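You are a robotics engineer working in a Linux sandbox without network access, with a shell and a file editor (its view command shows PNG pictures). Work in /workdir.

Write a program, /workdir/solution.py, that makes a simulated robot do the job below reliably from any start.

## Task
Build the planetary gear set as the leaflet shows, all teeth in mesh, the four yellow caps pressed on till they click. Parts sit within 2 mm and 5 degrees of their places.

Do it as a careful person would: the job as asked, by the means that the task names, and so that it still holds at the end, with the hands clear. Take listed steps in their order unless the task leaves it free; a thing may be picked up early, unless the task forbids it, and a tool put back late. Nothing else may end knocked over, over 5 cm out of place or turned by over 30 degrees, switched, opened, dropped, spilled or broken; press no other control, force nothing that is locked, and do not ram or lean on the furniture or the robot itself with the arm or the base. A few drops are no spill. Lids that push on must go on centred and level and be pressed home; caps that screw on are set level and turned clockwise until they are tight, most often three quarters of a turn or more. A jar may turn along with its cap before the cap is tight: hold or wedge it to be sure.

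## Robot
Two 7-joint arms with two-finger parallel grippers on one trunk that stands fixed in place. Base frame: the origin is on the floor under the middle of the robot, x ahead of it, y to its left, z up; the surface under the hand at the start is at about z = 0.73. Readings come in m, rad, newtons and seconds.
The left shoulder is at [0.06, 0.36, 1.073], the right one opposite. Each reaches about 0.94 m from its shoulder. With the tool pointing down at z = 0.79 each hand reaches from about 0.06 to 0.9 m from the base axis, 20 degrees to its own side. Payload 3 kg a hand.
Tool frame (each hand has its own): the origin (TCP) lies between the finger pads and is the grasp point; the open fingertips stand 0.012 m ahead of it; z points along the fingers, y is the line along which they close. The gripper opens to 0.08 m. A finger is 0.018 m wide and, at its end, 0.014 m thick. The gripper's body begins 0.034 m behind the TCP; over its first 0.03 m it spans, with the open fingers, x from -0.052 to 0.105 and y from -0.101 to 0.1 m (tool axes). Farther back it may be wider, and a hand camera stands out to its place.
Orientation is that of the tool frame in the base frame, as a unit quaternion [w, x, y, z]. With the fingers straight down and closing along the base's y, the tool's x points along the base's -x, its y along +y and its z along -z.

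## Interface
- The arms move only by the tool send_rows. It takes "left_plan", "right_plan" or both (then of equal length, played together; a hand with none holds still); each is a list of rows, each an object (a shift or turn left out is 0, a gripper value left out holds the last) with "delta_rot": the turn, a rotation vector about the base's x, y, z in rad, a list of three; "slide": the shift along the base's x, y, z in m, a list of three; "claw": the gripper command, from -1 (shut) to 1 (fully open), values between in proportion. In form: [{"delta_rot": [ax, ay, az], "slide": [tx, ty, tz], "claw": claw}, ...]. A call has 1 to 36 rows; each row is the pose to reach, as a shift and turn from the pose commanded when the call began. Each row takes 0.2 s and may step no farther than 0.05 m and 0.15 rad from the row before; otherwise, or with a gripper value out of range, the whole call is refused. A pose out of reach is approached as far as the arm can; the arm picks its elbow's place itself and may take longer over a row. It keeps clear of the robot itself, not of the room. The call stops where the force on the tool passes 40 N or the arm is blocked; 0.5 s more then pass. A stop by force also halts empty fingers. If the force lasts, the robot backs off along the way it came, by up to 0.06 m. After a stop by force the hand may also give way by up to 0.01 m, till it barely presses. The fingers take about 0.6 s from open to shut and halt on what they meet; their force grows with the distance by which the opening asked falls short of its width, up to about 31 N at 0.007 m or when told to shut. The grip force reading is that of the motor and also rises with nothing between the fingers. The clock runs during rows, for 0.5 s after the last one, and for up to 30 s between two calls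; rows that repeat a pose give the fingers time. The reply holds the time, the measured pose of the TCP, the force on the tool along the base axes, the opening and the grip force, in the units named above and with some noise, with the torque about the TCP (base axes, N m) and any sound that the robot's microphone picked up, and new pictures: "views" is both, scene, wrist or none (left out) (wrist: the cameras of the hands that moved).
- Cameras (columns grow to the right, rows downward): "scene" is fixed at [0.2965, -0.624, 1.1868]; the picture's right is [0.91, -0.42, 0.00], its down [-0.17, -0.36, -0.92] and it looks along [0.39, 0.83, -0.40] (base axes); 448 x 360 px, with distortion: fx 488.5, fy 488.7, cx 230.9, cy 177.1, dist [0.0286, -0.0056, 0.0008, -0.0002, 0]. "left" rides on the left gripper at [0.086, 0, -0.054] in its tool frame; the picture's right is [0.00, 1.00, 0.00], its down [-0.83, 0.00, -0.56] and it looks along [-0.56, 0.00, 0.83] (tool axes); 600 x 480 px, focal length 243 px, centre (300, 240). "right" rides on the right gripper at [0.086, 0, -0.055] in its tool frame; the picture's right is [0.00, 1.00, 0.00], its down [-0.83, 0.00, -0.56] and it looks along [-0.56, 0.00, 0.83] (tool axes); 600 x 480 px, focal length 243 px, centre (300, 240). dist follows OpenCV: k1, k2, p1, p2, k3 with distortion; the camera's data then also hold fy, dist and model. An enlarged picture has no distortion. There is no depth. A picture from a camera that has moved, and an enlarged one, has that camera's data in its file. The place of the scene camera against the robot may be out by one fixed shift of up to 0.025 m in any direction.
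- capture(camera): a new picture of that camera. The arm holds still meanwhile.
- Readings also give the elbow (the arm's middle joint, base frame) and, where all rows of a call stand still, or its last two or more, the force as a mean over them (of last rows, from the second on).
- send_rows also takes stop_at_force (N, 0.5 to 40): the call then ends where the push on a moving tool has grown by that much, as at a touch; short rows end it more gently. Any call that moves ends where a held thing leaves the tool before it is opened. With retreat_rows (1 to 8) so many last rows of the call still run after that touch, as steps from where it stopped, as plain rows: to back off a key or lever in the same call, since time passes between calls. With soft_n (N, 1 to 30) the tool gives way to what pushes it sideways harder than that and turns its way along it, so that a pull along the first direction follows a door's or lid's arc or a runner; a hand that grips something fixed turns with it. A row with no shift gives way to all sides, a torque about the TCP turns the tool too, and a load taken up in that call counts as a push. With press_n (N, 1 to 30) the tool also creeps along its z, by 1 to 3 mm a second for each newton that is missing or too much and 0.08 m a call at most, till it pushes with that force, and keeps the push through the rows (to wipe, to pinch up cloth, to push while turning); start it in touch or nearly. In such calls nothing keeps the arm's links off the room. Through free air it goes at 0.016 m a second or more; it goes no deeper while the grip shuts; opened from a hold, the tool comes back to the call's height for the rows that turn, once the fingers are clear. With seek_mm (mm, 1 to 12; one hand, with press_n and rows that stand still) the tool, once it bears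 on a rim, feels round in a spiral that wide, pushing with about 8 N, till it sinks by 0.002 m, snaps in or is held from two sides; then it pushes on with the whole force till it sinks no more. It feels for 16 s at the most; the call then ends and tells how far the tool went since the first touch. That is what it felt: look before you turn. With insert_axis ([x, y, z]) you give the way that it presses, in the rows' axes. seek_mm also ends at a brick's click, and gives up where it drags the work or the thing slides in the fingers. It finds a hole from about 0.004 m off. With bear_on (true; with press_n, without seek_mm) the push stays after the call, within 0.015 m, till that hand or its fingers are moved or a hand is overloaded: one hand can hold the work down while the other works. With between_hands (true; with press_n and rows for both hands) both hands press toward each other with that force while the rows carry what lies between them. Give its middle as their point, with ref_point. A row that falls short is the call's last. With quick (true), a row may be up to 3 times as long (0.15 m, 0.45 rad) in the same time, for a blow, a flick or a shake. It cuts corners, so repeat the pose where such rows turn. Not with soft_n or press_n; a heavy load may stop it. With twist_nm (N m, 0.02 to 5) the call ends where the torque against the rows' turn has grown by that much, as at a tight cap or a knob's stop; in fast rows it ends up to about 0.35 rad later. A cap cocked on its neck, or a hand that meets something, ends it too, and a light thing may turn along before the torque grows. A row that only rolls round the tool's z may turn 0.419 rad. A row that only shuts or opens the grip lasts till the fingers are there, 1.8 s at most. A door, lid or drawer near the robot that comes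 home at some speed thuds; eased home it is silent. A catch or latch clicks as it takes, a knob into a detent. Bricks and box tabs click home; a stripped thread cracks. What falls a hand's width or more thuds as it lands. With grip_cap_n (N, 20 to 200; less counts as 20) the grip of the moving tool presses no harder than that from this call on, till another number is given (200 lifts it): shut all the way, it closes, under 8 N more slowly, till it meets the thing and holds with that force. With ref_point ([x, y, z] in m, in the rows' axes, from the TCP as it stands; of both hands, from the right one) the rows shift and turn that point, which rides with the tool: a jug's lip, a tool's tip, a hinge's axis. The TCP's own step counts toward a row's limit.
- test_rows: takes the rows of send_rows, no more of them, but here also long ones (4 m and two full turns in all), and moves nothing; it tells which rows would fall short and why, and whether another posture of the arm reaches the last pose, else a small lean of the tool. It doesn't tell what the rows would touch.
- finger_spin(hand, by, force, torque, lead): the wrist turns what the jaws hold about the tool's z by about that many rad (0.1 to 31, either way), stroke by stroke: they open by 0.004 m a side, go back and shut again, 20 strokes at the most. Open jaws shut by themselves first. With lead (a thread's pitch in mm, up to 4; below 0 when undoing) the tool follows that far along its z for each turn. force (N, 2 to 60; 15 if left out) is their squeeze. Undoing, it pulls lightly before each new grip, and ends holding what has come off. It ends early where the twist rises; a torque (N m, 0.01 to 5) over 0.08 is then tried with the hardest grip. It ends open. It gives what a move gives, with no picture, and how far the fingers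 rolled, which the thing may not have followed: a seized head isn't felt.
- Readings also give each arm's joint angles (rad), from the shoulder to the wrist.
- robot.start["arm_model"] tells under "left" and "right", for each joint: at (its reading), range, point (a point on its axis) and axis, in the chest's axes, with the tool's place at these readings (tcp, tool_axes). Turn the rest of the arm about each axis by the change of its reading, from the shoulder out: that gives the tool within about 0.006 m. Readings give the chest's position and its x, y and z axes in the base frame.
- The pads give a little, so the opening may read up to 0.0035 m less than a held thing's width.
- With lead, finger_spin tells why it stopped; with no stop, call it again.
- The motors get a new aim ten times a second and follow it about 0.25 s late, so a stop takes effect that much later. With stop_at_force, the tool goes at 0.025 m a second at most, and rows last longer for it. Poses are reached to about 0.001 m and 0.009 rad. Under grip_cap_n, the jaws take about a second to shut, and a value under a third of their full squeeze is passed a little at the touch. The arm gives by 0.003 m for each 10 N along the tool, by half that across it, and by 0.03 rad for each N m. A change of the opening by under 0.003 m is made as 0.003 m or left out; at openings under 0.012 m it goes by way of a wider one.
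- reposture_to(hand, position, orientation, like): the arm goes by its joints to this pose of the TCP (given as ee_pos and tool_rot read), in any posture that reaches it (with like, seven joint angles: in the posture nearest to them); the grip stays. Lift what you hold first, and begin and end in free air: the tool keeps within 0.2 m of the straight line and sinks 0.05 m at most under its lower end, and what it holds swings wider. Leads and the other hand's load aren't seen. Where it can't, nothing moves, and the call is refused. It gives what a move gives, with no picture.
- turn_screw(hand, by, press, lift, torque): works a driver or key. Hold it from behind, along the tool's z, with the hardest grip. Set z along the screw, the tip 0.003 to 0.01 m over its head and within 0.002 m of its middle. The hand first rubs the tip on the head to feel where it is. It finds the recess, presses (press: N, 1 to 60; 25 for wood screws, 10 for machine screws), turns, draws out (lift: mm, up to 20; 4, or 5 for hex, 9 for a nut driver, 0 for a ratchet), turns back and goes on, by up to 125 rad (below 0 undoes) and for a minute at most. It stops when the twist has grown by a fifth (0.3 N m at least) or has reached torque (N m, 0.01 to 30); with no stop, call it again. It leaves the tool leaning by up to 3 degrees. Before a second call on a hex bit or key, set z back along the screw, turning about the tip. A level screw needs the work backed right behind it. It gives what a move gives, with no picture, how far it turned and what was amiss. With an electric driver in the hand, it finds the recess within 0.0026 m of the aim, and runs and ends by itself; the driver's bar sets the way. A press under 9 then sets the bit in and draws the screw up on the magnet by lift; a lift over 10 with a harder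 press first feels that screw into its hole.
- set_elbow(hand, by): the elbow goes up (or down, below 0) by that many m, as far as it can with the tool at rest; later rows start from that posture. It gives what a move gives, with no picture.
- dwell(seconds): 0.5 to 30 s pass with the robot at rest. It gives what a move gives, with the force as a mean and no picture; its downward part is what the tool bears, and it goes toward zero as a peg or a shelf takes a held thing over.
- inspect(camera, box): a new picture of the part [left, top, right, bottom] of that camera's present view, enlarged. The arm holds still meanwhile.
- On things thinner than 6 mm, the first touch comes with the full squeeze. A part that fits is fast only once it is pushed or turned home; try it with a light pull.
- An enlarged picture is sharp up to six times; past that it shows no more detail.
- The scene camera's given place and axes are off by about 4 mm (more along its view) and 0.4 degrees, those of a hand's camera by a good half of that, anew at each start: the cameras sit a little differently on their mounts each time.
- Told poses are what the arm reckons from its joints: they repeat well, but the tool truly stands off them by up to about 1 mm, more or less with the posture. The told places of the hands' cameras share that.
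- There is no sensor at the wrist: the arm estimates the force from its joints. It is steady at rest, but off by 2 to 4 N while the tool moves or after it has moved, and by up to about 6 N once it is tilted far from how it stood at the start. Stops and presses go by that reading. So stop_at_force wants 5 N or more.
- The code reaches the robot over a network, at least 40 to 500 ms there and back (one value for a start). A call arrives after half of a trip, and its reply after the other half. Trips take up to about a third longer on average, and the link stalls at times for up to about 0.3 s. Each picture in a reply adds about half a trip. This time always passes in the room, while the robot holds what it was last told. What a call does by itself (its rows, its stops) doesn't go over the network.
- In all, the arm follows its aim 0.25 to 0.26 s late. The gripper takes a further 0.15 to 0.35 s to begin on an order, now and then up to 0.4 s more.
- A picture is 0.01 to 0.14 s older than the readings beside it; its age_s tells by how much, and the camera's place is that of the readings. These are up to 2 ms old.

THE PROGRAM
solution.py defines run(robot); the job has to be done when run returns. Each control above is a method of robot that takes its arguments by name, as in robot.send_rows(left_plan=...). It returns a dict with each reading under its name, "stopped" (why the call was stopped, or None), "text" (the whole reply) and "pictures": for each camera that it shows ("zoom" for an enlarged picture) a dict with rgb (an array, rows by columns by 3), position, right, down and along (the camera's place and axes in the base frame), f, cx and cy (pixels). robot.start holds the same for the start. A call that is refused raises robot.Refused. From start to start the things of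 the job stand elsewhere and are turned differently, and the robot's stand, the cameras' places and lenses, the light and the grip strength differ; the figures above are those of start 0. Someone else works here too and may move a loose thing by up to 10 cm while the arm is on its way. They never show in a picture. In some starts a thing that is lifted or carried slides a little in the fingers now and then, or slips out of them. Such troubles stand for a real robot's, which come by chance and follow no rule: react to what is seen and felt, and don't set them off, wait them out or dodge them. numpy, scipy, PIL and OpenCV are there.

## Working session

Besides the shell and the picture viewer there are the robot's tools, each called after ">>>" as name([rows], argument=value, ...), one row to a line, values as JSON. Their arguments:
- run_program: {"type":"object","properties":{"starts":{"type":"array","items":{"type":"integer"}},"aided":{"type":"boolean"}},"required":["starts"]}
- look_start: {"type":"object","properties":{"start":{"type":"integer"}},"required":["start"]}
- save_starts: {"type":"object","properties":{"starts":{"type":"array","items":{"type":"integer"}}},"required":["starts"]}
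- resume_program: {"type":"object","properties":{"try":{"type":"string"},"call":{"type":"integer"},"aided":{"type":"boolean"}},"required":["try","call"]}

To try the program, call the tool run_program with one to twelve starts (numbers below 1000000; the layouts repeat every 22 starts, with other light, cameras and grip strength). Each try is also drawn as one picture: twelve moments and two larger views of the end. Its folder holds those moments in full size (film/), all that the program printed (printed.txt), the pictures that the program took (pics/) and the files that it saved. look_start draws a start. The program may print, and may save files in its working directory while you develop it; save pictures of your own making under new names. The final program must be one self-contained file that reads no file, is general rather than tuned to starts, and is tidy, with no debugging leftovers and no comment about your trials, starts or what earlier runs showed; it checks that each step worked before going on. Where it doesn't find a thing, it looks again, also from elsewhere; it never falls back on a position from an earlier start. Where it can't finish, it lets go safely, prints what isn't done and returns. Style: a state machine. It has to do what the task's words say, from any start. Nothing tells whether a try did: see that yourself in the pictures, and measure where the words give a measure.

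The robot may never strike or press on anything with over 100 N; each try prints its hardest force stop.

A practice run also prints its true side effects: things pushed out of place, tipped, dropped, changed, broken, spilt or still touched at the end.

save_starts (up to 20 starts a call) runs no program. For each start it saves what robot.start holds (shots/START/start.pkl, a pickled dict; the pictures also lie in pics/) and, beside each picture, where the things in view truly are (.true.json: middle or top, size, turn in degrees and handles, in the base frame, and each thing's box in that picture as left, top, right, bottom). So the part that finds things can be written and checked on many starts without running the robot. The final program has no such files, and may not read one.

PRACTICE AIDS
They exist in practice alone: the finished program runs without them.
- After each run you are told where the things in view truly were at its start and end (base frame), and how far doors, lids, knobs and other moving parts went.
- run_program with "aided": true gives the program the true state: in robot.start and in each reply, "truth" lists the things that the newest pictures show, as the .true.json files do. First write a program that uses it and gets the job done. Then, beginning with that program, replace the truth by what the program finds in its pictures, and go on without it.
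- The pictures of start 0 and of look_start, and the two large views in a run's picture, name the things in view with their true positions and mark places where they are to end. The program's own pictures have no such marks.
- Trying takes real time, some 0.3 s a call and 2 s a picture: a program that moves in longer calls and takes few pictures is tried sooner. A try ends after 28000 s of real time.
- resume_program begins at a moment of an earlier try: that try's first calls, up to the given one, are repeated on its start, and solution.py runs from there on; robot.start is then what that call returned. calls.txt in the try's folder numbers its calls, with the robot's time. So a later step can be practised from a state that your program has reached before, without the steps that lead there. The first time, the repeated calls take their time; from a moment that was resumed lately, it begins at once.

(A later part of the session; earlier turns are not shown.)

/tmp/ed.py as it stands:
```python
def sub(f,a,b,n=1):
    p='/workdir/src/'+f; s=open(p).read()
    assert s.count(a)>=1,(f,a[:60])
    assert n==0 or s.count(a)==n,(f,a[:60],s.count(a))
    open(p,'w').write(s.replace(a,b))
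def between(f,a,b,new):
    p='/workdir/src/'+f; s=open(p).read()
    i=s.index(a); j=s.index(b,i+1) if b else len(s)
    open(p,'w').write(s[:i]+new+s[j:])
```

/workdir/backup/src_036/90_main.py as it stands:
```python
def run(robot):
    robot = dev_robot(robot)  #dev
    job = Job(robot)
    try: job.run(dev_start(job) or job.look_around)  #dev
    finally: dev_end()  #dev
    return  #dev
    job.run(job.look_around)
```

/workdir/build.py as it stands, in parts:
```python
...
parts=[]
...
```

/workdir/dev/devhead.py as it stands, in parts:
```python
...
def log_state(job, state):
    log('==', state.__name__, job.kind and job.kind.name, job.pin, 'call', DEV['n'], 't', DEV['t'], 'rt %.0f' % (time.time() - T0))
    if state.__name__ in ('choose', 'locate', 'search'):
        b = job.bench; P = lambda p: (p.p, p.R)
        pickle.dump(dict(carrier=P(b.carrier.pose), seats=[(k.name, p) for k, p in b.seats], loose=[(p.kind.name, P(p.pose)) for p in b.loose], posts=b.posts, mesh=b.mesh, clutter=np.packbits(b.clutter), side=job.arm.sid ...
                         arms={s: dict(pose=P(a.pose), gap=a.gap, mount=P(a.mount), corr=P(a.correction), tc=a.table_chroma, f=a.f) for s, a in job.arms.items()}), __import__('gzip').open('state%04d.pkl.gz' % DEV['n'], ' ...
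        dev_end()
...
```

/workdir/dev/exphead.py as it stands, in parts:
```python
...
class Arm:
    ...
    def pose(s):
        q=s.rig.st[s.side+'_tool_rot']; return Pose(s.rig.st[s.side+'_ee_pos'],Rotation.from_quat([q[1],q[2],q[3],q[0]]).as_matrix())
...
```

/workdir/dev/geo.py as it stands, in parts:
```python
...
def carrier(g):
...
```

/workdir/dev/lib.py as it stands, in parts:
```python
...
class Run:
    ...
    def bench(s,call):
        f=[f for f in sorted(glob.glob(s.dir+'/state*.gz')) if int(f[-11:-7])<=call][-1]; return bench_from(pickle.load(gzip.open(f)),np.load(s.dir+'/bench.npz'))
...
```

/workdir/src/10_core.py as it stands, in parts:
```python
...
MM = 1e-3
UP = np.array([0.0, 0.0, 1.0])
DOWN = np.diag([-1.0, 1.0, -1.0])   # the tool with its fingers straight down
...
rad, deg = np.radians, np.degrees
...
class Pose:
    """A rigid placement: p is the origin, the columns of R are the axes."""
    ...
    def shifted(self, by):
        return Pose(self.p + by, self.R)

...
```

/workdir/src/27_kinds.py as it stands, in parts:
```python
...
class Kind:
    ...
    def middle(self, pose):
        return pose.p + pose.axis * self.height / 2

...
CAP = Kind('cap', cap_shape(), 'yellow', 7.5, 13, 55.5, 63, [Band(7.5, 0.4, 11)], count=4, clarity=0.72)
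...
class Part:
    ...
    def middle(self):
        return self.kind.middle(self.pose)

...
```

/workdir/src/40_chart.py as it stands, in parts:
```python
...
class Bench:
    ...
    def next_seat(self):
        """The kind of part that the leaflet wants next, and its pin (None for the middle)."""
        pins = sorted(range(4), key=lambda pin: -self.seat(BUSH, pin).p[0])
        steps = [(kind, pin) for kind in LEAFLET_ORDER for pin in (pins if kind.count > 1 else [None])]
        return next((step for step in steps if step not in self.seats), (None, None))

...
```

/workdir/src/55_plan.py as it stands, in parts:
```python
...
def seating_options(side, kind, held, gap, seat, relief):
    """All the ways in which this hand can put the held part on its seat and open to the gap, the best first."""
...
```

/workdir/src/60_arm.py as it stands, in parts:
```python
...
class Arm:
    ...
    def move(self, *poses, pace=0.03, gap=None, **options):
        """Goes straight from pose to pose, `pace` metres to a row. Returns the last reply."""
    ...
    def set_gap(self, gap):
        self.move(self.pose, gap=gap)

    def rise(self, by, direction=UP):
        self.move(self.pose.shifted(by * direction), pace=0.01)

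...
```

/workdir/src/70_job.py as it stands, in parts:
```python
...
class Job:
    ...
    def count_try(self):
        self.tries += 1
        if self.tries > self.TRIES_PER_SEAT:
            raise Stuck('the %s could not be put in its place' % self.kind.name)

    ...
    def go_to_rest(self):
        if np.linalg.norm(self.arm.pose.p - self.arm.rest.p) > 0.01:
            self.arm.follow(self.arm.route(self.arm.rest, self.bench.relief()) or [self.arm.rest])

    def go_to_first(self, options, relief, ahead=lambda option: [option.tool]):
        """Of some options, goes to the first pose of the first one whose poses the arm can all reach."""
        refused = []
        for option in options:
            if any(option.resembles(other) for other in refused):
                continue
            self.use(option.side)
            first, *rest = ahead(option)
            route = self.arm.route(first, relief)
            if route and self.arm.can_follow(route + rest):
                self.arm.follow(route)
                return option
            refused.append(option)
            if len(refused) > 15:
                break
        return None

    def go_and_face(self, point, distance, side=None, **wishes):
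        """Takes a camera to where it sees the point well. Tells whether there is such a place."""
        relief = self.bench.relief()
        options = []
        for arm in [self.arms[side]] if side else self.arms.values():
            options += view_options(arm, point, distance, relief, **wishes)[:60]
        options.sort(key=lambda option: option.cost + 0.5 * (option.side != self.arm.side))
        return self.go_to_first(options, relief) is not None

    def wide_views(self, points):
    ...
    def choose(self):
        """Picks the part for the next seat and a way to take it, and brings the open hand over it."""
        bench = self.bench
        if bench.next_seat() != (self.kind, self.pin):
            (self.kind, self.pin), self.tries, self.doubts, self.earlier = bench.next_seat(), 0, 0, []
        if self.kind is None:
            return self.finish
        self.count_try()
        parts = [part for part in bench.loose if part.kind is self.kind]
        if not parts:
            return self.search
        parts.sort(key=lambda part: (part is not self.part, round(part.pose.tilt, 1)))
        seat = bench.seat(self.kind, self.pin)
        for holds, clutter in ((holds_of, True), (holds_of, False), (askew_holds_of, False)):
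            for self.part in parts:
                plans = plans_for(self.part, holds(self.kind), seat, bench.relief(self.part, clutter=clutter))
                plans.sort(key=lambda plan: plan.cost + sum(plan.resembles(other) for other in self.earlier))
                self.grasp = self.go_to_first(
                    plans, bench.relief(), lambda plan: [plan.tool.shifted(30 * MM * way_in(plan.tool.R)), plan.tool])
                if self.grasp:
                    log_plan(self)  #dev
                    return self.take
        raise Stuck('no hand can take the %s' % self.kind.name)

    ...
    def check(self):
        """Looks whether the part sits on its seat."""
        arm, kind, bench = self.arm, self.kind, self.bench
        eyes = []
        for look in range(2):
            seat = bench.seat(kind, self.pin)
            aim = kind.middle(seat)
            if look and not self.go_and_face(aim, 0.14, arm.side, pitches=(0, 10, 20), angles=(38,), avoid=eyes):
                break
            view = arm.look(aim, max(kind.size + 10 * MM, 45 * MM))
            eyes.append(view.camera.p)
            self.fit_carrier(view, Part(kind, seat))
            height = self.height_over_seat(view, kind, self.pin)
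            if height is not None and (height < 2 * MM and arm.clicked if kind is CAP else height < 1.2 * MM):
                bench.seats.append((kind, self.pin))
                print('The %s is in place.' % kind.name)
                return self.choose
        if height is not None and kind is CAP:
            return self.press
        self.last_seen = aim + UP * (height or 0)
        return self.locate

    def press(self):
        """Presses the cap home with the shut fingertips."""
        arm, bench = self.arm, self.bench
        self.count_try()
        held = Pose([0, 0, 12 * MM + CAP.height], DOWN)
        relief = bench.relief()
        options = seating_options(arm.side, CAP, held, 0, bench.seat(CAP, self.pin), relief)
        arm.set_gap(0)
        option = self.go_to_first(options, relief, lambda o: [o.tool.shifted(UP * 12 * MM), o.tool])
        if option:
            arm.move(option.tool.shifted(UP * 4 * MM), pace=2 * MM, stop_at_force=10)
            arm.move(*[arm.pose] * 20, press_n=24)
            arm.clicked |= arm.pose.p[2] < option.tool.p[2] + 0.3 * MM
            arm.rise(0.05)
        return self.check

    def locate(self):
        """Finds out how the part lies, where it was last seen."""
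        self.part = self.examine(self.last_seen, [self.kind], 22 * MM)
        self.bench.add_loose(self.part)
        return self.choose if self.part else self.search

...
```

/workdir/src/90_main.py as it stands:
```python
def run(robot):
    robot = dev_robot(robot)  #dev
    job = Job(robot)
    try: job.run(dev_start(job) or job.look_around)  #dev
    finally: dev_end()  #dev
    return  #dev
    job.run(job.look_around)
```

```bash
cd /workdir; cat src/50_hand.py; sed -n 285,345p src/70_job.py
```

```text
# ---------------------------------------------------------------- the hand, and where it can be

def block_points(x, y, z, step):
    """Points on the faces of a block that is given by its extents in mm."""
    points = lattice(span(*x, step), span(*y, step), span(*z, step))
    return points[((points == points.min(axis=0)) | (points == points.max(axis=0))).any(axis=1)] * MM


FINGER = np.vstack([block_points((-9, 9), (0, 14), (0, 12), 6), block_points((-9, 9), (2, 20), (-14, -7), 7),
                    block_points((-10, 10), (10, 26), (-28, -21), 8)])
BODY = np.vstack([block_points((-18, 18), (-101, 101), (-34, -34), 9),
                  block_points((-23, 23), (-101, 101), (-100, -60), 25),
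                  block_points((-52, -29), (-27, 27), (-81, -45), 12),
                  lattice([74, 93], [-14, 0, 14], [-62]) * MM, lattice([88, 93], [-14, 0, 14], [-49]) * MM,
                  lattice([105], [-14, 0, 14], [-67]) * MM, lattice([40, 55], [0], [-78]) * MM,
                  block_points((-45, 45), (-88, 45), (-150, -108), 45),
                  block_points((-60, 60), (-60, 60), (-260, -190), 70)])
WIDE_OPEN = 0.08
UPPER_ARM, FOREARM = 0.3265, 0.3925
WRIST, WRIST_OFFSET = 0.207, 0.088   # how far the wrist is behind the TCP, and off the tool's axis
SHOULDERS = {'left': np.array([0.06, 0.36, 1.073]), 'right': np.array([0.06, -0.36, 1.073])}
YAW_MIDDLE = {'left': rad(-45), 'right': rad(45)}   # the middle of the wrist's range, from the arm's direction


def finger_points(gap):
    finger = FINGER + [0, gap / 2, 0]
    return np.vstack([finger, finger * [1, -1, 1]])


def tool_axes(yaw, pitch=0.0):
    """The tool turned about the vertical and leaning so that, for a pitch over 0, its camera comes down."""
    return turn(np.multiply.outer(yaw, UP)) @ turn(np.multiply.outer(pitch, [0, -1, 0])) @ DOWN


def lean_and_yaw(R):
    """Splits tool axes into a lean from the vertical (a rotation vector) and a turn about it."""
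    z = R[..., 2]
    lean = unit(np.cross(-UP, z)) * np.arccos(np.clip(-z[..., 2:], -1, 1))
    x = np.einsum('...ji,...j->...i', turn(lean), R[..., 0])
    return lean, np.arctan2(-x[..., 1], -x[..., 0])


def bearing_of(side, p):
    return np.arctan2(p[..., 1] - SHOULDERS[side][1], p[..., 0] - SHOULDERS[side][0])


def wrist_turn(side, p, R):
    """How far the tool is turned from the arm's direction, counted the way that the wrist can go."""
    return wrap(lean_and_yaw(R)[1] - bearing_of(side, p) - YAW_MIDDLE[side]) + YAW_MIDDLE[side]


def posture_cost(side, p, R):
    """How awkward tool poses are for the arm: infinite where they are out of reach."""
    z = R[..., 2]
    arm = p - WRIST * z - SHOULDERS[side]
    arm -= WRIST_OFFSET * unit(arm - z * np.sum(arm * z, axis=-1, keepdims=True))
    length, outward = np.linalg.norm(arm, axis=-1), np.sum(z[..., :2] * unit(arm[..., :2]), axis=-1)
    slack = UPPER_ARM + FOREARM - length
    at_wrist = np.arccos(np.clip((length ** 2 + FOREARM ** 2 - UPPER_ARM ** 2) / (2 * length * FOREARM), -1, 1))
    bent_back = at_wrist + rad(12) - np.arcsin(arm[..., 2] / length) - np.arctan2(-z[..., 2], outward)
    twist = wrist_turn(side, p, R)
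    across = np.maximum(-p[..., 1] * np.sign(SHOULDERS[side][1]) - 0.05, 0)
    cost = (0.6 * np.clip(1 - slack / 0.03, 0, 2) ** 2 + 0.4 * (twist / rad(120)) ** 2 + 0.5 * outward.clip(max=0) ** 2
            + np.minimum((across / 0.12) ** 2, 1.5) + (bent_back.clip(0) / rad(25)) ** 2)
    reached = (slack > 0.3 * MM) & (bent_back < rad(27)) & (np.abs(twist - YAW_MIDDLE[side]) < rad(150))
    return np.where(reached, cost, np.inf)


def fingers_hide(points, view):
    """Which of the points lie behind the fingers or the hand's body."""
    points, eye, gap = view.tool.local(points), view.tool.local(view.camera.p), view.gap
    x, y, z = np.moveaxis(points + (eye - points) * span(0.01, 0.9, 0.015)[:, None, None], -1, 0)
    flare = np.clip(-z - 5 * MM, 0, 12 * MM)
    finger = (np.abs(y) > gap / 2 + 0.8 * flare + 0.3 * MM) & (np.abs(y) < gap / 2 + 16 * MM + flare)
    return (finger & (np.abs(x) < 10 * MM) & (z < 12.5 * MM) | (np.abs(x) < 20 * MM) & (z < -33 * MM)).any(axis=0)


def hidden_by(*things):
    """A test for the points that the hand, or any of these reliefs and parts, hides in a view."""
    tests = [fingers_hide] + [thing.hides for thing in things]
    return lambda points, view: np.any([test(points, view) for test in tests], axis=0)
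                pose = best_phase([view], kind, pose, hidden)
            fits.append(refine([view], kind, pose, 1.2 * MM, hidden, every=2))
        pose, matches = max(fits, key=lambda fit: evidence(fit[1]))
        ray = unit(kind.middle(pose) - view.camera.p)
        on_axis = pose.shifted(ray * ((seat.p - pose.p)[:2] @ ray[:2]) / (ray[:2] @ ray[:2]))
        log_fit(view, kind, pose, matches, 'seat off %s height %.2f' % ((pose.p - seat.p) * 1e3, (on_axis.p[2] - seat.p[2]) * 1e3))  #dev
        if quality(matches) < 0.3 or np.linalg.norm((pose.p - seat.p)[:2]) > 3 * MM:
            return None
        return max(on_axis.p[2] - seat.p[2], np.sin(pose.tilt) * kind.radius - MM)

    def fit_carrier(self, view, *parts):
        """Updates the carrier's pose and its gears' phase. Tells whether it was seen about where it should be."""
        carrier = self.bench.carrier
        start = Pose([*carrier.pose.p[:2], TABLE], carrier.pose.R)
        pose, matches = refine_around(view, assembly(self.bench.seats), start, hidden_by(*parts), level=True)
        log_fit(view, CARRIER, pose, matches, 'carrier moved %s %.2f' % ((pose.p - carrier.pose.p) * 1e3, deg(pose.yaw - carrier.pose.yaw)))  #dev
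        if quality(matches) < 0.35 or abs(pose.p[2] - TABLE) > 2.5 * MM:
            return False
        carrier.pose = pose
        if self.kind in (PLANET, RING):
            self.bench.note_teeth(view, hidden_by(self.bench.relief(carrier, clutter=False), *parts))
            log('   mesh %.0f (%.0f)' % (deg(np.angle(self.bench.mesh)), abs(self.bench.mesh)))  #dev
        return True

    def overview(self):
        """Wide views of the table from high up, from more places if the carrier is not in the first ones."""
        views = {arm: [] for arm in self.arms.values()}
        for arm in views:
            arm.follow([arm.rest], gap=WIDE_OPEN)
        for stations in (((0.38, 0.36, -15), (0.55, 0.27, 15)), ((0.6, 0.1, 5), (0.5, 0.1, -5))):
            for arm, own in views.items():
                for x, y, pitch in stations:
                    arm.follow([Pose([x, np.copysign(y, arm.rest.p[1]), arm.rest.p[2]], tool_axes(0, rad(pitch)))])
                    own.append(arm.look_wide(full=True))
                arm.follow([arm.rest])
                arm.table_chroma = table_chroma(own)
                for view in own:
                    view.table_chroma = arm.table_chroma
            if carrier_guesses(sum(views.values(), [])):
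                return views
        raise Stuck('the carrier was not found')

    # ---- the states

    def look_around(self):
        """Finds the carrier, calibrates both cameras on it while it is bare, and maps the bench and its parts."""
        bench, overview = self.bench, self.overview()
        views = sum(overview.values(), [])
        guess = carrier_guesses(views)[0]
        bench.carrier = Part(CARRIER, Pose(guess.p, bench.carrier.pose.R) if bench.seats else guess)
        bench.map_fixtures(views)
        for arm in self.arms.values():
            arm.rest.p[1] = np.clip(arm.rest.p[1], *bench.sides(0.15))
            arm.follow([arm.rest])
        self.use('right')
        if not self.find_carrier(views):
            raise Stuck('the carrier was not found')
        for side in () if bench.seats else ('right', 'left'):
            self.use(side)
            self.calibrate()
            for view in overview[self.arm]:
```

```bash
cd /workdir; cat src/40_chart.py; grep -c "out of reach" runs/03[0-6]_*/log.txt | grep -v ":0"; grep -h "out of reach" runs/0[23][0-9]_*/log.txt | cut -c1-260 | head -30
```

```text
# ---------------------------------------------------------------- the bench seen from above

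COLOURS = {   # log(red / green) and log(blue / green), less those of the table top, and their spreads
    'table': (0.0, 0.0, 0.04, 0.05), 'wood': (0.33, -0.26, 0.05, 0.08), 'brass': (0.42, -0.75, 0.08, 0.18),
    'yellow': (0.32, -1.3, 0.08, 0.3), 'copper': (0.65, -0.48, 0.15, 0.2), 'red': (1.15, -0.1, 0.25, 0.15),
    'grey': (0.15, 0.06, 0.06, 0.1), 'blue': (-0.3, 0.4, 0.2, 0.15), 'other': (0.0, 0.0, 3.0, 3.0)}
LABEL = {name: index for index, name in enumerate(('unseen', *COLOURS, 'known'))}
CORNER, CELLS = np.array([0.1, -0.8]), (1050, 1750)   # all maps have rows along x and 1 mm cells


def cell_of(points):
    index = np.rint((points[..., :2] - CORNER) / MM).astype(np.int32)
    return np.clip(index[..., 0], 0, CELLS[0] - 1), np.clip(index[..., 1], 0, CELLS[1] - 1)


def place_of(row, column, z):
    return np.array([*(CORNER + np.array([row, column]) * MM), z])


def disc(radius):
    return cv2.getStructuringElement(cv2.MORPH_ELLIPSE, (2 * round(radius / MM) + 1,) * 2)


def opened(mask, width):
    """The mask without all that is narrower than the width."""
    kernel = np.ones((round(width / MM) // 2 * 2 + 1,) * 2, np.uint8)
    return cv2.morphologyEx(mask.astype(np.uint8), cv2.MORPH_OPEN, kernel) > 0


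def borders(mask):
    return cv2.findContours(mask.astype(np.uint8), cv2.RETR_EXTERNAL, cv2.CHAIN_APPROX_SIMPLE)[0]


def chroma(rgb):
    light = np.log(cv2.GaussianBlur(rgb.astype(np.float32), (0, 0), 0.8) + 6)
    return light[..., ::2] - light[..., 1:2]


def table_chroma(views):
    """The greenest of the colours that fill much of the pictures: what this camera makes of the table top."""
    pixels = np.concatenate([chroma(view.rgb)[::6, ::6].reshape(-1, 2) for view in views])
    modes = []
    for centre in pixels[::len(pixels) // 60]:
        for _ in range(4):
            near = np.abs(pixels - centre).max(axis=1) < 0.05
            centre = pixels[near].mean(axis=0)
        modes.append((near.mean(), centre))
    most = max(share for share, _ in modes)
    return min((centre for share, centre in modes if share > 0.3 * most), key=lambda centre: centre[0])


def colour_labels(view, known=()):
    """The colour of each pixel, with the known things (each given by points on it) blotted out."""
    model = np.array(list(COLOURS.values()), np.float32)
    if view.labels is None:
        apart = ((chroma(view.rgb) - view.table_chroma)[..., None, :] - model[:, :2]) / model[:, 2:]
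        view.labels = 1 + np.argmin((apart ** 2).sum(axis=-1) + 2 * np.log(model[:, 2:].prod(axis=1)), axis=-1)
    labels = view.labels.astype(np.uint8)
    for points in known:
        points = points[view.camera.local(points)[:, 2] > 30 * MM]
        if len(points):
            hull = cv2.convexHull(view.project(points).astype(np.int32))
            cv2.fillConvexPoly(labels, hull, LABEL['known'])
            cv2.polylines(labels, [hull], True, LABEL['known'], 2 + round(5 * MM * view.scale(points.mean(axis=0))))
    return labels


def from_above(view, image, z):
    """An image of the view's size, laid out on the map as if all of it lay at the height z."""
    K = np.array([[view.f, 0, view.centre[0]], [0, view.f, view.centre[1]], [0, 0, 1]])
    plane = np.column_stack([[0, MM, 0], [MM, 0, 0], place_of(0, 0, z) - view.camera.p])
    return cv2.warpPerspective(image, K @ view.camera.R.T @ plane, CELLS[::-1],
                               flags=cv2.INTER_NEAREST | cv2.WARP_INVERSE_MAP)


def chart(views, z, known=()):
    """The map of colours, each cell taken from the view that looks at it most closely and steeply."""
    labels, best = np.zeros(CELLS, np.uint8), np.zeros(CELLS, np.float32)
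    for view in views:
        height, width = view.rgb.shape[:2]
        steepness = -view.rays(np.dstack(np.meshgrid(np.arange(width), np.arange(height))))[..., 2]
        worth = from_above(view, (view.f * steepness ** 3 / (view.camera.p[2] - z)).astype(np.float32), z)
        better = worth > best
        best[better] = worth[better]
        labels[better] = from_above(view, colour_labels(view, known), z)[better]
    return labels


def carrier_guesses(views):
    """Rough poses of the carrier from the blue of its base, which its disc may cut into pieces; the likeliest first."""
    blue = opened(chart(views, TABLE + 12 * MM) == LABEL['blue'], 7 * MM)
    cells, boxes, found = np.argwhere(blue), set(), []
    for gap in (15, 50, 90):
        _, groups = cv2.connectedComponents(cv2.dilate(blue.astype(np.uint8), np.ones((gap, gap), np.uint8)))
        boxes |= {cv2.minAreaRect(cells[groups[blue] == group]) for group in np.unique(groups[blue])}
    for (row, column), sides, angle in boxes:
        if 60 < min(sides) and 110 < max(sides) < 220:
            pose = Pose(place_of(row, column, TABLE), turn(UP * rad(angle)))
            found.append((pose.p[0] + np.abs(np.sort(sides) - [132, 152]).sum() * MM, pose))
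    return [pose for _, pose in sorted(found, key=lambda guess: guess[0])]


def coloured_spots(view, kind, known, region):
    """Places in the region that have the colour and about the size of the kind, each with a score up to 1."""
    z = TABLE + 6 * MM + kind.height / 2
    labels = from_above(view, colour_labels(view, known), z)
    column, row, width, height = cv2.boundingRect(labels)
    window = np.s_[row:row + height, column:column + width]
    mask = (labels == LABEL[kind.colour])[window].astype(np.float32)
    radius = 0.7 * kind.radius if kind is PLATE else kind.radius
    r = np.hypot(*np.meshgrid(*[span(-radius - 12 * MM, radius + 12 * MM, MM)] * 2))
    body = (r < radius) & (r > (radius - 8 * MM if kind is RING else 0))
    rim = (r > radius + 5 * MM) & (r < radius + 12 * MM)
    score = cv2.filter2D(mask, -1, (body / body.sum() - rim / rim.sum()).astype(np.float32),
                         borderType=cv2.BORDER_CONSTANT)
    whole = cv2.erode((labels > 0).astype(np.uint8), np.ones((31, 31), np.uint8)) > 0
    peaks = (whole & region)[window] & (score > 0.3) & (score == cv2.dilate(score, np.ones((21, 21), np.uint8)))
    return [(float(score[i, j]), place_of(row + i, column + j, z)) for i, j in np.argwhere(peaks)]


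class Relief:
    """A map of heights that tells how far things stay clear and what is hidden."""

    def __init__(self, heights):
        self.heights = cv2.morphologyEx(heights, cv2.MORPH_CLOSE, np.ones((3, 3), np.uint8))
        self.widened = {0: self.heights}

    def over(self, points, margin=0):
        """Height of the points over all that lies within the margin of them; below 0, edges don't count."""
        if margin not in self.widened:
            self.widened[margin] = (cv2.dilate if margin > 0 else cv2.erode)(self.heights, disc(abs(margin)))
        return points[..., 2] - self.widened[margin][cell_of(points)]

    def clearance(self, p, R, points, margin):
        """For each of many placements (origins p, axes R) of some points, the least height over the relief."""
        least = [self.over(p[i:i + 400, None] + points @ R[i:i + 400].transpose(0, 2, 1), margin).min(axis=1)
                 for i in range(0, len(p), 400)]
        return np.concatenate(least + [np.zeros(0)])

    def landing(self, eye, point, height):
        """Where the middle of a thing of this height is, if it rests on the relief and is seen toward the point."""
        ray = point + np.outer(span(-0.08, 0.01, MM), unit(point - eye))
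        return ray[np.argmax(np.append(self.over(ray[:-1]) < height / 2, True))]

    def floors(self, point, radius):
        """The lowest and the highest level near a point on which a part may rest."""
        levels = -self.over(lattice(*[span(-radius, radius, 2 * MM)] * 2, [0]) + [*point[:2], 0])
        return np.minimum(np.percentile(levels, [2, 98]), TABLE + 63 * MM)

    def hides(self, points, view):
        ray = points + unit(view.camera.p - points) * span(2 * MM, 70 * MM, 2 * MM)[:, None, None]
        return (self.over(ray) < -1.5 * MM).any(axis=0)


class Bench:
    """All that is known of the bench: what is fixed on it, the carrier with its parts, and the loose parts."""

    LEAFLET_SLOPE = 2.0
    CABLE_HEIGHT = 12 * MM
    FRONT_STRIP = 0.25   # this much table top lies before anything that ends it; a patch of floor is shorter

    def __init__(self):
        self.ground = np.full(CELLS, TABLE, np.float32)   # table, boards, leaflet and walls
        self.top = np.ones(CELLS, bool)                   # where the table top is
        self.bare = np.zeros(CELLS, bool)                 # where it was seen with nothing on it
        self.clutter = np.zeros(CELLS, bool)              # cables and whatever else is no known part
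        self.carrier = None
        self.seats = []                                   # (kind, pin) of the parts that are in place
        self.loose = []
        self.posts = []                                   # where the thrust ring's stand is
        self.mesh = 0j                                    # its angle is the phase of the gears' teeth

    def seat(self, kind, pin, phase=None):
        """The pose of a part that is in place; a gear is turned so that it meshes with the others."""
        phase = np.angle(self.mesh) if phase is None else phase
        spin = {SUN: phase / 16, PLANET: (pin or 0) * np.pi / 2 - (np.pi + phase) / 14, RING: -phase / 44}.get(kind, 0)
        return self.carrier.pose @ Pose(seat_place(kind, pin), turn(UP * spin))

    def note_teeth(self, view, hidden):
        """Adds what a picture shows of the seated gears' teeth to what is known of their phase."""
        phases = np.arange(16) * np.pi / 8
        reach = max(1.5, 0.3 * MM * view.scale(self.carrier.middle))
        for kind, pin in self.seats:
            if kind in (SUN, PLANET):
                scores = [evidence([Matches(view, kind.shape, self.seat(kind, pin, phase), reach, hidden)])
                          for phase in phases]
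                self.mesh += np.clip(max(scores) - np.median(scores) - 2, 0, 8) * np.exp(1j * phases[np.argmax(scores)])

    def seated(self):
        return [Part(kind, self.seat(kind, pin)) for kind, pin in self.seats]

    def parts(self):
        return [self.carrier] * bool(self.carrier) + self.seated() + self.loose

    def outlines(self):
        return [part.outline for part in self.parts()]

    def next_seat(self):
        """The kind of part that the leaflet wants next, and its pin (None for the middle)."""
        pins = sorted(range(4), key=lambda pin: -self.seat(BUSH, pin).p[0])
        steps = [(kind, pin) for kind in LEAFLET_ORDER for pin in (pins if kind.count > 1 else [None])]
        return next((step for step in steps if step not in self.seats), (None, None))

    def missing(self):
        """The kinds of which not all parts are known, the largest first."""
        kinds = [part.kind for part in self.parts()]
        return sorted((kind for kind in LEAFLET_ORDER if kinds.count(kind) < kind.count), key=lambda kind: -kind.size)

    def add_loose(self, part):
        """Notes a part, if one was found, and with the thrust ring the stand that it waits on."""
        if part is None:
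            return
        self.loose.append(part)
        if part.kind is THRUST and not self.posts and abs(part.pose.p[2] - BOARD - THRUST_STAND) < 3 * MM:
            grid = lattice(span(-11, 11, 1), span(-11, 11, 1), [0]) * MM
            r = np.linalg.norm(grid, axis=1)
            self.posts = [part.pose.p + grid[r < 11 * MM], part.pose.p + grid[r < 5 * MM] + UP * THRUST.height]

    def map_fixtures(self, views):
        """Finds the boards, and takes all that is bulky and ends the table top for the slanted leaflet or a wall."""
        boards = np.zeros(CELLS, np.uint8)
        for border in borders(opened(chart(views, BOARD, self.outlines()) == LABEL['wood'], 15 * MM)):
            if cv2.contourArea(border) > 130 ** 2:
                cv2.fillConvexPoly(boards, np.rint(cv2.boxPoints(cv2.minAreaRect(border))).astype(np.int32), 1)
        labels = chart(views, TABLE, self.outlines())
        bare = cv2.medianBlur((labels == LABEL['table']).astype(np.uint8), 5) > 0
        bulky = opened(~(bare | (labels == LABEL['known']) | (boards > 0)), 50 * MM)
        _, regions = cv2.connectedComponents((~bulky).astype(np.uint8))
        top = opened(regions == regions[cell_of(self.carrier.pose.p)], 50 * MM)
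        past_front = np.cumsum(top, axis=0) * MM > self.FRONT_STRIP
        behind = np.cumsum(~top & past_front, axis=0) > 0
        rise = behind * (8 * MM + self.LEAFLET_SLOPE * MM * np.cumsum(behind, axis=0))
        self.top = top & ~behind & past_front[-1]
        self.bare = self.top & bare
        self.ground = (TABLE + np.where(past_front[-1], rise, 2.0)).astype(np.float32)
        self.ground[self.top & (boards > 0)] = BOARD

    def sides(self, margin):
        """The least and the greatest y that keep this far from the table's sides."""
        columns = CORNER[1] + MM * np.flatnonzero(self.top[cell_of(self.carrier.pose.p)[0]])
        return columns[0] + margin, columns[-1] - margin

    def map_clutter(self, views):
        labels = chart(views, TABLE + 4 * MM, self.outlines())
        strange = opened(~np.isin(labels, [LABEL[name] for name in ('table', 'wood', 'known')]), 5 * MM)
        self.clutter = np.where(labels > 0, strange, self.clutter) & self.top

    def spots(self, views, kind):
        """Places where an unknown part of the kind may lie, the likeliest first."""
        region = cv2.erode(self.top.astype(np.uint8), np.ones((11, 11), np.uint8)) > 0
        known = [part.outline for part in self.parts() if part in self.loose or part.kind.colour == kind.colour]
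        if kind.colour == 'grey':
            known.append(self.carrier.pose(CARRIER.surface[CARRIER.surface[:, 2] > 20 * MM][::10]))
        relief = self.relief(clutter=False)
        off_boards = cv2.distanceTransform((self.ground != np.float32(BOARD)).astype(np.uint8), cv2.DIST_L2, 5) * MM
        found = [(score - 2 * min(off_boards[cell_of(point)], 0.15), relief.landing(view.camera.p, point, kind.height))
                 for view in views for score, point in coloured_spots(view, kind, known, region)]
        points = []
        for _, point in sorted(found, key=lambda spot: -spot[0]):
            if all(np.linalg.norm((point - other)[:2]) > max(kind.radius, 14 * MM) for other in points):
                points.append(point)
        return points

    def relief(self, *without, clutter=True):
        heights = self.ground.copy()
        if clutter:
            heights[self.clutter] += self.CABLE_HEIGHT
        points = [part.pose(part.kind.surface) for part in self.parts() if part not in without] + self.posts
        points = np.concatenate(points + [np.zeros((1, 3))]).astype(np.float32)
        np.maximum.at(heights, cell_of(points), points[:, 2])
        return Relief(heights)

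    def free_spot(self):
        """A bare place in front of the carrier, where either hand can put a part down."""
        bare = self.bare & ~self.clutter & (self.relief().heights < TABLE + MM)
        room = cv2.distanceTransform(bare.astype(np.uint8), cv2.DIST_L2, 5)[::5, ::5] * MM
        places = CORNER + np.dstack(np.indices(room.shape)) * 5 * MM
        away = np.linalg.norm(places - [0.45, self.carrier.pose.p[1] / 2], axis=2)
        return np.append(places.reshape(-1, 2)[np.argmax(np.minimum(room, 0.1) - 0.2 * away)], TABLE)


runs/036_start92/log.txt:1
 #229 l t437 p [944.8 487.1 804.5] e [-4.8 -0.8 -0.8] 0.4 F [-0.5, -1.7, -0.7] gap 30.8/0N el -3/403 j -0.1,1.5,-0.1   ['left hand out of reach, approached as far as the arm can: row 2 (row 2: the arm is stretched; short by 0.005 m and 0.0 rad)']
 #230 l t438 p [944.9 486.9 804.8] e [-10.7  -1.9  -0.5] 0.3 F [-0.5, -1.7, -0.6] gap 30.8/0N el -3/403 j -0.1,1.5,-0.1   ['left hand out of reach, approached as far as the arm can: row 1 (row 1: the arm is stretched; short by 0.004 m and 0.0 rad)']
 #231 l t439 p [945.2 487.  806.5] e [-16.3  -2.6   1.2] 0.3 F [-0.3, -1.1, -0.8] gap 30.8/0N el -3/403 j -0.1,1.5,-0.1   ['left hand out of reach, approached as far as the arm can: row 1 (row 1: the arm is stretched; short by 0.004 m and 0.0 rad)']
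 #232 l t440 p [945.5 487.  806.6] e [-21.9  -3.5   1.3] 0.2 F [-0.5, -0.4, 0.2] gap 30.8/0N el -1/404 j -0.1,1.5,-0.1   ['left hand out of reach, approached as far as the arm can: row 1 (row 1: the arm is stretched; short by 0.005 m and 0.0 rad)']
 #233 l t441 p [945.6 487.1 806.3] e [-27.8  -4.2   1. ] 0.2 F [-0.4, -0.2, -0.2] gap 30.8/0N el -1/404 j -0.1,1.5,-0.1   ['left hand out of reach, approached as far as the arm can: row 1 (row 1: the arm is stretched; short by 0.004 m and 0.0 rad)']
 #251 l t461 p [955.5 489.4 805.3] e [-6.  -0.2  0. ] 0.2 F [-3.1, -1.5, -1.1] gap 30.8/0N el 0/406 j -0.2,1.5,0.0   ['left hand out of reach, approached as far as the arm can: row 1 (row 1: the arm is stretched; short by 0.003 m and 0.0 rad)']
 #252 l t462 p [955.4 489.5 805.7] e [-12.   -1.    0.4] 0.2 F [-2.0, -1.1, -0.7] gap 30.8/0N el 0/406 j -0.2,1.5,0.0   ['left hand out of reach, approached as far as the arm can: row 1 (row 1: the arm is stretched; short by 0.004 m and 0.0 rad)']
 #253 l t463 p [955.4 489.5 805.7] e [-18.   -1.8   0.4] 0.2 F [-2.1, -1.1, -0.8] gap 30.8/0N el 0/406 j -0.2,1.5,0.0   ['left hand out of reach, approached as far as the arm can: row 1 (row 1: the arm is stretched; short by 0.005 m and 0.0 rad)']
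 #424 r t689 p [751.4  73.4 803. ] e [-0.6 -0.3 10. ] 0.5 F [1.1, 0.8, 2.7] gap 14.3/29N el -0/-183 j 0.6,1.4,-0.1 stop_at_force  ['right hand out of reach, approached as far as the arm can: row 6 (row 6: the arm is stretched; short by 0.003 m and 0.0 rad)']
```

```bash
cd /workdir/dev && cat ed.py && python3 - <<'EOF'
from ed import *
sub('50_hand.py', """    cost = (0.6 * np.clip(1 - slack / 0.03, 0, 2) ** 2 + 0.4 * (twist / rad(120)) ** 2 + 0.5 * outward.clip(max=0) ** 2
            + np.minimum((across / 0.12) ** 2, 1.5) + (bent_back.clip(0) / rad(25)) ** 2)
""", """    cost = (np.interp(slack / MM, [0, 8, 16, 30], [4, 0.5, 0.13, 0]) + 0.4 * (twist / rad(120)) ** 2
            + 0.5 * outward.clip(max=0) ** 2 + np.minimum((across / 0.12) ** 2, 1.5)
            + (bent_back.clip(0) / rad(25)) ** 2)
""")
sub('70_job.py', """        parts.sort(key=lambda part: (part is not self.part, round(part.pose.tilt, 1)))
""", """        parts = [part for part in parts if np.linalg.norm(part.middle - bench.carrier.middle) < 70 * MM] or parts
        parts.sort(key=lambda part: (part is not self.part, round(part.pose.tilt, 1)))
""")
sub('70_job.py', '''        """Picks the part for the next seat and a way to take it, and brings the open hand over it."""
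''', '''        """Picks a part for the next seat (first any that lies on the carrier) and brings an open hand over it."""
''')
between('70_job.py', "    def press(self):", "    def locate(self):", '''    def press(self):
        """Presses the cap home with shut fingertips."""
        self.count_try()
        seat, relief = self.bench.seat(CAP, self.pin), self.bench.relief()
        under_tips, options = Pose([0, 0, 12 * MM + CAP.height], DOWN), []
        for arm in self.arms.values():
            arm.set_gap(0)
            options += seating_options(arm.side, CAP, under_tips, 0, seat, relief)
        option = self.go_to_first(self.by_cost(options), relief, lambda o: [o.tool.shifted(UP * 12 * MM), o.tool])
        if option is None:
            return self.locate
        arm = self.arm
        arm.clicked = False
        arm.move(option.tool.shifted(UP * 4 * MM), pace=2 * MM, stop_at_force=10)
        arm.move(*[arm.pose] * 20, press_n=24)
        arm.clicked |= arm.pose.p[2] < option.tool.p[2] + 0.3 * MM
        arm.rise(0.05)
        return self.check

''')
sub('70_job.py', """        options.sort(key=lambda option: option.cost + 0.5 * (option.side != self.arm.side))
        return self.go_to_first(options, relief) is not None
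""", """        return self.go_to_first(self.by_cost(options), relief) is not None
""")
sub('70_job.py', """    def go_to_first(self, options""", """    def by_cost(self, options):
        return sorted(options, key=lambda option: option.cost + 0.5 * (option.side != self.arm.side))

    def go_to_first(self, options""")
sub('70_job.py', """        if height is not None and kind is CAP:
            return self.press
        self.last_seen = aim + UP * (height or 0)
        return self.locate
""", """        self.last_seen = aim + UP * (height or 0)
        return self.press if height is not None and kind is CAP else self.locate
""")
EOF
cd /workdir; grep -n "def press" -A22 src/70_job.py; grep -n "class Part" -A32 src/*.py | head -60; ls runs/036_start92 | grep state | sed -n 95,125p | tr '\n' ' '; cat build.py
```

```text
def sub(f,a,b,n=1):
    p='/workdir/src/'+f; s=open(p).read()
    assert s.count(a)>=1,(f,a[:60])
    assert n==0 or s.count(a)==n,(f,a[:60],s.count(a))
    open(p,'w').write(s.replace(a,b))
def between(f,a,b,new):
    p='/workdir/src/'+f; s=open(p).read()
    i=s.index(a); j=s.index(b,i+1) if b else len(s)
    open(p,'w').write(s[:i]+new+s[j:])
535:    def press(self):
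536-        """Presses the cap home with shut fingertips."""
537-        self.count_try()
538-        seat, relief = self.bench.seat(CAP, self.pin), self.bench.relief()
539-        under_tips, options = Pose([0, 0, 12 * MM + CAP.height], DOWN), []
540-        for arm in self.arms.values():
541-            arm.set_gap(0)
542-            options += seating_options(arm.side, CAP, under_tips, 0, seat, relief)
543-        option = self.go_to_first(self.by_cost(options), relief, lambda o: [o.tool.shifted(UP * 12 * MM), o.tool])
544-        if option is None:
545-            return self.locate
546-        arm = self.arm
547-        arm.clicked = False
548-        arm.move(option.tool.shifted(UP * 4 * MM), pace=2 * MM, stop_at_force=10)
549-        arm.move(*[arm.pose] * 20, press_n=24)
550-        arm.clicked |= arm.pose.p[2] < option.tool.p[2] + 0.3 * MM
551-        arm.rise(0.05)
552-        return self.check
553-
554-    def locate(self):
555-        """Finds out how the part lies, where it was last seen."""
556-        self.part = self.examine(self.last_seen, [self.kind], 22 * MM)
557-        self.bench.add_loose(self.part)
src/27_kinds.py:78:class Part:
src/27_kinds.py-79-    def __init__(self, kind, pose):
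src/27_kinds.py-80-        self.kind, self.pose = kind, kind.righted(pose)
src/27_kinds.py-81-
src/27_kinds.py-82-    @property
src/27_kinds.py-83-    def middle(self):
src/27_kinds.py-84-        return self.kind.middle(self.pose)
src/27_kinds.py-85-
src/27_kinds.py-86-    @property
src/27_kinds.py-87-    def outline(self):
src/27_kinds.py-88-        return self.pose(self.kind.outline)
src/27_kinds.py-89-
src/27_kinds.py-90-    def agrees_with(self, other, within):
src/27_kinds.py-91-        return (self.kind is other.kind and np.linalg.norm(self.middle - other.middle) < within
src/27_kinds.py-92-                and abs(self.pose.axis @ other.pose.axis) > np.cos(rad(10)))
src/27_kinds.py-93-
src/27_kinds.py-94-    def hides(self, points, view):
src/27_kinds.py-95-        return self.kind.shape.hides(self.pose.local(points), self.pose.local(view.camera.p))
src/27_kinds.py-96-
src/27_kinds.py-97-
import glob,sys,re
final='final' in sys.argv
parts=[]
for f in sorted(glob.glob('/workdir/src/*.py')):
    if f.endswith('90_main.py') and not final: parts.append(open('/workdir/dev/devhead.py').read())
    if f.endswith('90_main.py') and 'resume' in sys.argv:
        import pickle,gzip,zlib,base64,numpy as np
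        a=[x for x in sys.argv[sys.argv.index('resume')+1:] if x!='faults']; d='/workdir/runs/'+a[0]
        S=pickle.load(gzip.open(d+'/state%04d.pkl.gz'%int(a[1]))); Z=dict(np.load(d+'/bench.npz'))
        parts.append('RESUME = %r\n'%base64.b64encode(zlib.compress(pickle.dumps((S,Z,int(a[1]))))).decode())
        if len(a)>2: parts.append(open(a[2]).read()+'\n')
    if f.endswith('90_main.py') and 'faults' in sys.argv: parts.append(open('/workdir/dev/faults.py').read()+'\n\n')
    s=open(f).read()
    if final: s=''.join(l for l in s.splitlines(True) if not l.rstrip().endswith('#dev'))
    parts.append(s.rstrip('\n')+'\n\n\n')
open('/workdir/solution.py','w').write(''.join(parts).rstrip('\n')+'\n')
compile(open('/workdir/solution.py').read(),'solution.py','exec')
```

```bash
cd /workdir; ls runs/036_start92 | grep "state04[23]"; python3 build.py resume 036_start92 430
```

```text
Traceback (most recent call last):
  File "/workdir/build.py", line 9, in <module>
    S=pickle.load(gzip.open(d+'/state%04d.pkl.gz'%int(a[1]))); Z=dict(np.load(d+'/bench.npz'))
                  ~~~~~~~~~^^^^^^^^^^^^^^^^^^^^^^^^^^^^^^^^^
FileNotFoundError: [Errno 2] No such file or directory: '/workdir/runs/036_start92/state0430.pkl.gz'
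```

>>> resume_program(try="036_start92", call=430)

```text
start 92: the program crashed; ended at 697 s after 0 calls; force stops 0; side effects: none; picture: runs/037_start92/film.png
truly, at the start (base frame, m): planet carrier middle [0.725, 0.079, 0.77], turned -11.0 degrees; thrust ring middle [0.64, 0.24, 0.749], turned -90.0 degrees; sun gear middle [0.84, 0.262, 0.751], turned 104.0 degrees; ring gear middle [0.605, 0.411, 0.754], turned -34.0 degrees; carrier plate middle [0.74, 0.473, 0.746], turned -7.0 degrees; pilot bearing middle [0.834, 0.341, 0.743], turned 176.0 degrees; flanged bush middle [0.575, -0.262, 0.739], turned 78.0 degrees; planet gear middle [0.636, -0.313, 0.743], turned 99.0 degrees; flanged bush middle [0.605, -0.025, 0.743], turned -11.0 degrees; planet gear middle [0.618, -0.14, 0.746], turned -122.0 degrees; flanged bush middle [0.604, -0.09, 0.748], turned -148.0 degrees; planet gear middle [0.843, -0.206, 0.745], turned -34.0 degrees; flanged bush middle [0.694, -0.063, 0.748], turned -18.0 degrees; planet gear middle [0.644, -0.239, 0.746], turned 70.0 degrees; retaining cap middle [0.872, -0.156, 0.738], turned -150.0 degrees; retaining cap middle [0.833, -0.3, 0.745], turned -163.0 degrees
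truly, at the end (base frame, m): planet carrier middle [0.725, 0.079, 0.77], turned -11.0 degrees; thrust ring middle [0.725, 0.079, 0.764], turned -141.0 degrees; sun gear middle [0.725, 0.079, 0.781], turned -13.0 degrees; ring gear middle [0.725, 0.08, 0.777], turned -92.0 degrees; carrier plate middle [0.725, 0.079, 0.788], turned -101.0 degrees; pilot bearing middle [0.834, 0.341, 0.743], turned 176.0 degrees; flanged bush middle [0.719, 0.05, 0.771], turned 130.0 degrees; planet gear middle [0.719, 0.05, 0.773], turned 93.0 degrees; flanged bush middle [0.696, 0.085, 0.771], turned 61.0 degrees; planet gear middle [0.731, 0.108, 0.773], turned -163.0 degrees; flanged bush middle [0.731, 0.108, 0.771], turned 161.0 degrees; planet gear middle [0.696, 0.085, 0.773], turned 54.0 degrees; flanged bush middle [0.755, 0.074, 0.771], turned -10.0 degrees; planet gear middle [0.755, 0.074, 0.773], turned 55.0 degrees; retaining cap middle [0.872, -0.156, 0.738], turned -150.0 degrees; retaining cap middle [0.833, -0.3, 0.745], turned -163.0 degrees
Traceback (most recent call last):
  File "solution.py", line 2146, in run
    job = Job(robot)
  File "solution.py", line 1541, in __init__
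    self.arms = {side: Arm(robot, side) for side in SHOULDERS}
                       ~~~^^^^^^^^^^^^^
  File "solution.py", line 1327, in __init__
    picture = robot.start['pictures'][side]
              ~~~~~~~~~~~~~~~~~~~~~~~^^^^^^
KeyError: 'left'
```

```bash
cd /workdir; ls runs/036_start92 | tr '\n' ' '; cat dev/devhead.py; cat dev/exp_one.py; cat src/90_main.py
```

```text
bench.npz calls.txt film film.png log.txt pics printed.txt solution.py state0131.pkl.gz state0150.pkl.gz state0165.pkl.gz state0169.pkl.gz state0187.pkl.gz state0205.pkl.gz state0225.pkl.gz state0244.pkl.gz state0264.pkl.gz state0284.pkl.gz state0307.pkl.gz state0327.pkl.gz state0342.pkl.gz state0345.pkl.gz state0368.pkl.gz state0387.pkl.gz state0406.pkl.gz state0558.pkl.gz state0606.pkl.gz state0609.pkl.gz state0651.pkl.gz state0654.pkl.gz state0694.pkl.gz state0697.pkl.gz state0777.pkl.gz state0807.pkl.gz state0810.pkl.gz state0852.pkl.gz state0856.pkl.gz state0912.pkl.gz state0915.pkl.gz state0990.pkl.gz state1012.pkl.gz state1028.pkl.gz state1034.pkl.gz state1050.pkl.gz state1053.pkl.gz state1073.pkl.gz state1170.pkl.gz state1189.pkl.gz state1210.pkl.gz state1225.pkl.gz state1228.pkl.gz state1244.pkl.gz views.pkl import pickle, time, os, builtins
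np.set_printoptions(precision=2, suppress=True, linewidth=220)
LOGF = open('log.txt', 'w'); VIEWS = []; T0 = time.time(); DEV = {'n': 0, 't': 0}
def log(*a): builtins.print(*a, file=LOGF, flush=True)
def print(*a):
    log('PRINT', *a)
    if not str(a[0]).endswith('is in place.'): builtins.print(*[str(x)[:110] for x in a])
class dev_robot:
    def __init__(s, r):
        s.r = r; s.start = r.start; s.Refused = r.Refused; DEV['robot'] = s
        if RESUME:
            s.start = dict(r.start, pictures={h: dict(f=243, rgb=np.zeros((480, 600, 3)), position=[0, 0, 0], right=[1, 0, 0], down=[0, 1, 0], along=[0, 0, 1]) for h in ('left', 'right')})
    def __getattr__(s, k):
        def f(**a):
            DEV['n'] += 1; r = getattr(s.r, k)(**a); DEV['t'] = r.get('time_s', DEV['t']); return r
        return f
def log_move(arm, goal, st, opt):
    h = arm.side
    extra = [l[:150] for l in st['text'].split('\n') if not any(l.startswith(x) for x in ('time_s', 'left_', 'right_', 'stops so far', 'chest', 'left joints', 'right joints', 'stopped'))]
    log(' #%d %s t%.0f' % (DEV['n'], h[0], st['time_s']), 'p', (arm.pose.p * 1e3).round(1), 'e', ((arm.pose.p - goal.p) * 1e3).round(1), '%.1f' % deg(np.linalg.norm(rotvec(arm.pose.R @ goal.R.T))), 'F', st[h + '_ft_force'], 'gap %.1f/%.0fN' % (arm.gap * 1e3, st[h + '_finger_force']), 'el %.0f/%.0f j %s' % (arm.elbow_swing() * 1e3, arm.elbow[1] * 1e3, ','.join('%.1f' % x for x in st[h + '_joint angles'][:3])), ','.join(opt), 'STOP ' + st['stopped'][11:100] if st['stopped'] else '', extra or '')
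def log_view(arm, v):
    v.index = len(VIEWS)
    VIEWS.append(dict(call=DEV['n'], side=arm.side, f=v.f, centre=v.centre, told=(v.told.p, v.told.R), corr=(arm.correction.p, arm.correction.R), tc=arm.table_chroma, tool=(arm.pose.p, arm.pose.R), gap=arm.gap, fits=[]))
def log_fit(v, kind, pose, ms, tag):
    log('   v%d' % v.index, kind.name, 'q %.2f n %d' % (quality(ms), sum(len(m.weight) for m in ms)), 'at', (kind.middle(pose) * 1e3).round(1), 'tilt %.1f' % deg(pose.tilt), tag)
    VIEWS[v.index]['fits'].append(dict(kind=kind.name, pose=(pose.p, pose.R), tag=tag, q=quality(ms), pixels=ms[0].pixels.astype(np.float32), weight=ms[0].weight.astype(np.float16)))
def log_state(job, state):
    log('==', state.__name__, job.kind and job.kind.name, job.pin, 'call', DEV['n'], 't', DEV['t'], 'rt %.0f' % (time.time() - T0))
    if state.__name__ in ('choose', 'locate', 'search'):
        b = job.bench; P = lambda p: (p.p, p.R)
        pickle.dump(dict(carrier=P(b.carrier.pose), seats=[(k.name, p) for k, p in b.seats], loose=[(p.kind.name, P(p.pose)) for p in b.loose], posts=b.posts, mesh=b.mesh, clutter=np.packbits(b.clutter), side=job.arm.side, state=state.__name__, last_seen=job.last_seen,
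                         arms={s: dict(pose=P(a.pose), gap=a.gap, mount=P(a.mount), corr=P(a.correction), tc=a.table_chroma, f=a.f) for s, a in job.arms.items()}), __import__('gzip').open('state%04d.pkl.gz' % DEV['n'], 'wb'))
        dev_end()
def log_bench(b):
    np.savez_compressed('bench.npz', ground=b.ground, top=b.top, bare=b.bare)
    log('stock', [(p.kind.name[:5], (p.middle * 1e3).round().astype(int).tolist(), round(deg(p.pose.tilt))) for p in b.loose], 'missing', [k.name for k in b.missing()])
def log_plan(job):
    g = job.grasp
    log('   plan', g.side, 'cost %.1f' % g.cost, 'direct', g.direct, 'tilt %.0f' % deg(job.part.pose.tilt), 'pitch %.0f' % deg(np.arccos(np.clip(-g.hold.pose.axis[2], -1, 1))), 'held', g.hold.pose.p * 1e3, 'lean %.0f roll %.0f twist %.0f gap %.1f' % (-deg(np.arcsin(g.tool.R[2, 0])), deg(np.arcsin(g.tool.R[2, 1])), deg(wrist_turn(g.side, g.tool.p, g.tool.R)), g.gap * 1e3))
def dev_end(): pickle.dump(VIEWS, open('views.pkl', 'wb'))
RESUME = None; EXPERIMENT = None
def dev_start(job):
    if not RESUME: return None
    import base64, zlib
    S, Z, call = pickle.loads(zlib.decompress(base64.b64decode(RESUME))); DEV['n'] = call
    N = {k.name: k for k in LEAFLET_ORDER}; B = job.bench
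    B.ground, B.top, B.bare = Z['ground'], Z['top'], Z['bare']; B.carrier = Part(CARRIER, Pose(*S['carrier'])); B.seats = [(N[k], p) for k, p in S['seats']]
    B.loose = [Part(N[k], Pose(*p)) for k, p in S['loose']]; B.posts = S['posts']; B.mesh = S['mesh']; B.clutter = np.unpackbits(S['clutter'])[:CELLS[0] * CELLS[1]].reshape(CELLS) > 0
    for h, a in job.arms.items():
        m = S['arms'][h]; a.mount, a.correction, a.table_chroma, a.f = Pose(*m['mount']), Pose(*m['corr']), m['tc'], m['f']
    job.arm = job.arms[S['side']]; job.last_seen = S['last_seen']; log_bench(B)
    if S['state'] != 'choose': job.kind, job.pin = B.next_seat()
    if EXPERIMENT:
        def experiment(): return EXPERIMENT(job)
        return experiment
    return getattr(job, S['state'])


def EXPERIMENT(job):
    n = len(job.bench.seats); state = job.choose
    while len(job.bench.seats) == n and state:
        log_state(job, state); state = state()
    job.go_to_rest()
def run(robot):
    robot = dev_robot(robot)  #dev
    job = Job(robot)
    try: job.run(dev_start(job) or job.look_around)  #dev
    finally: dev_end()  #dev
    return  #dev
    job.run(job.look_around)
```

```bash
cd /workdir; cp runs/036_start92/state0406.pkl.gz runs/036_start92/state0430.pkl.gz
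cat > dev/exp_press.py <<'EOF'
def EXPERIMENT(job):
    job.kind, job.pin = job.bench.next_seat(); job.arm = job.arms['right']
    b = job.bench
    b.loose.remove(min(b.loose, key=lambda p: np.linalg.norm(p.middle - [0.795, -0.2475, 0.745])))
    job.last_seen = CAP.middle(b.seat(CAP, job.pin))
    n = len(b.seats); state = job.press
    while len(b.seats) == n and state:
        log_state(job, state); state = state()
    job.go_to_rest()
EOF
python3 build.py resume 036_start92 430 dev/exp_press.py && echo ok
```

```text
ok
```

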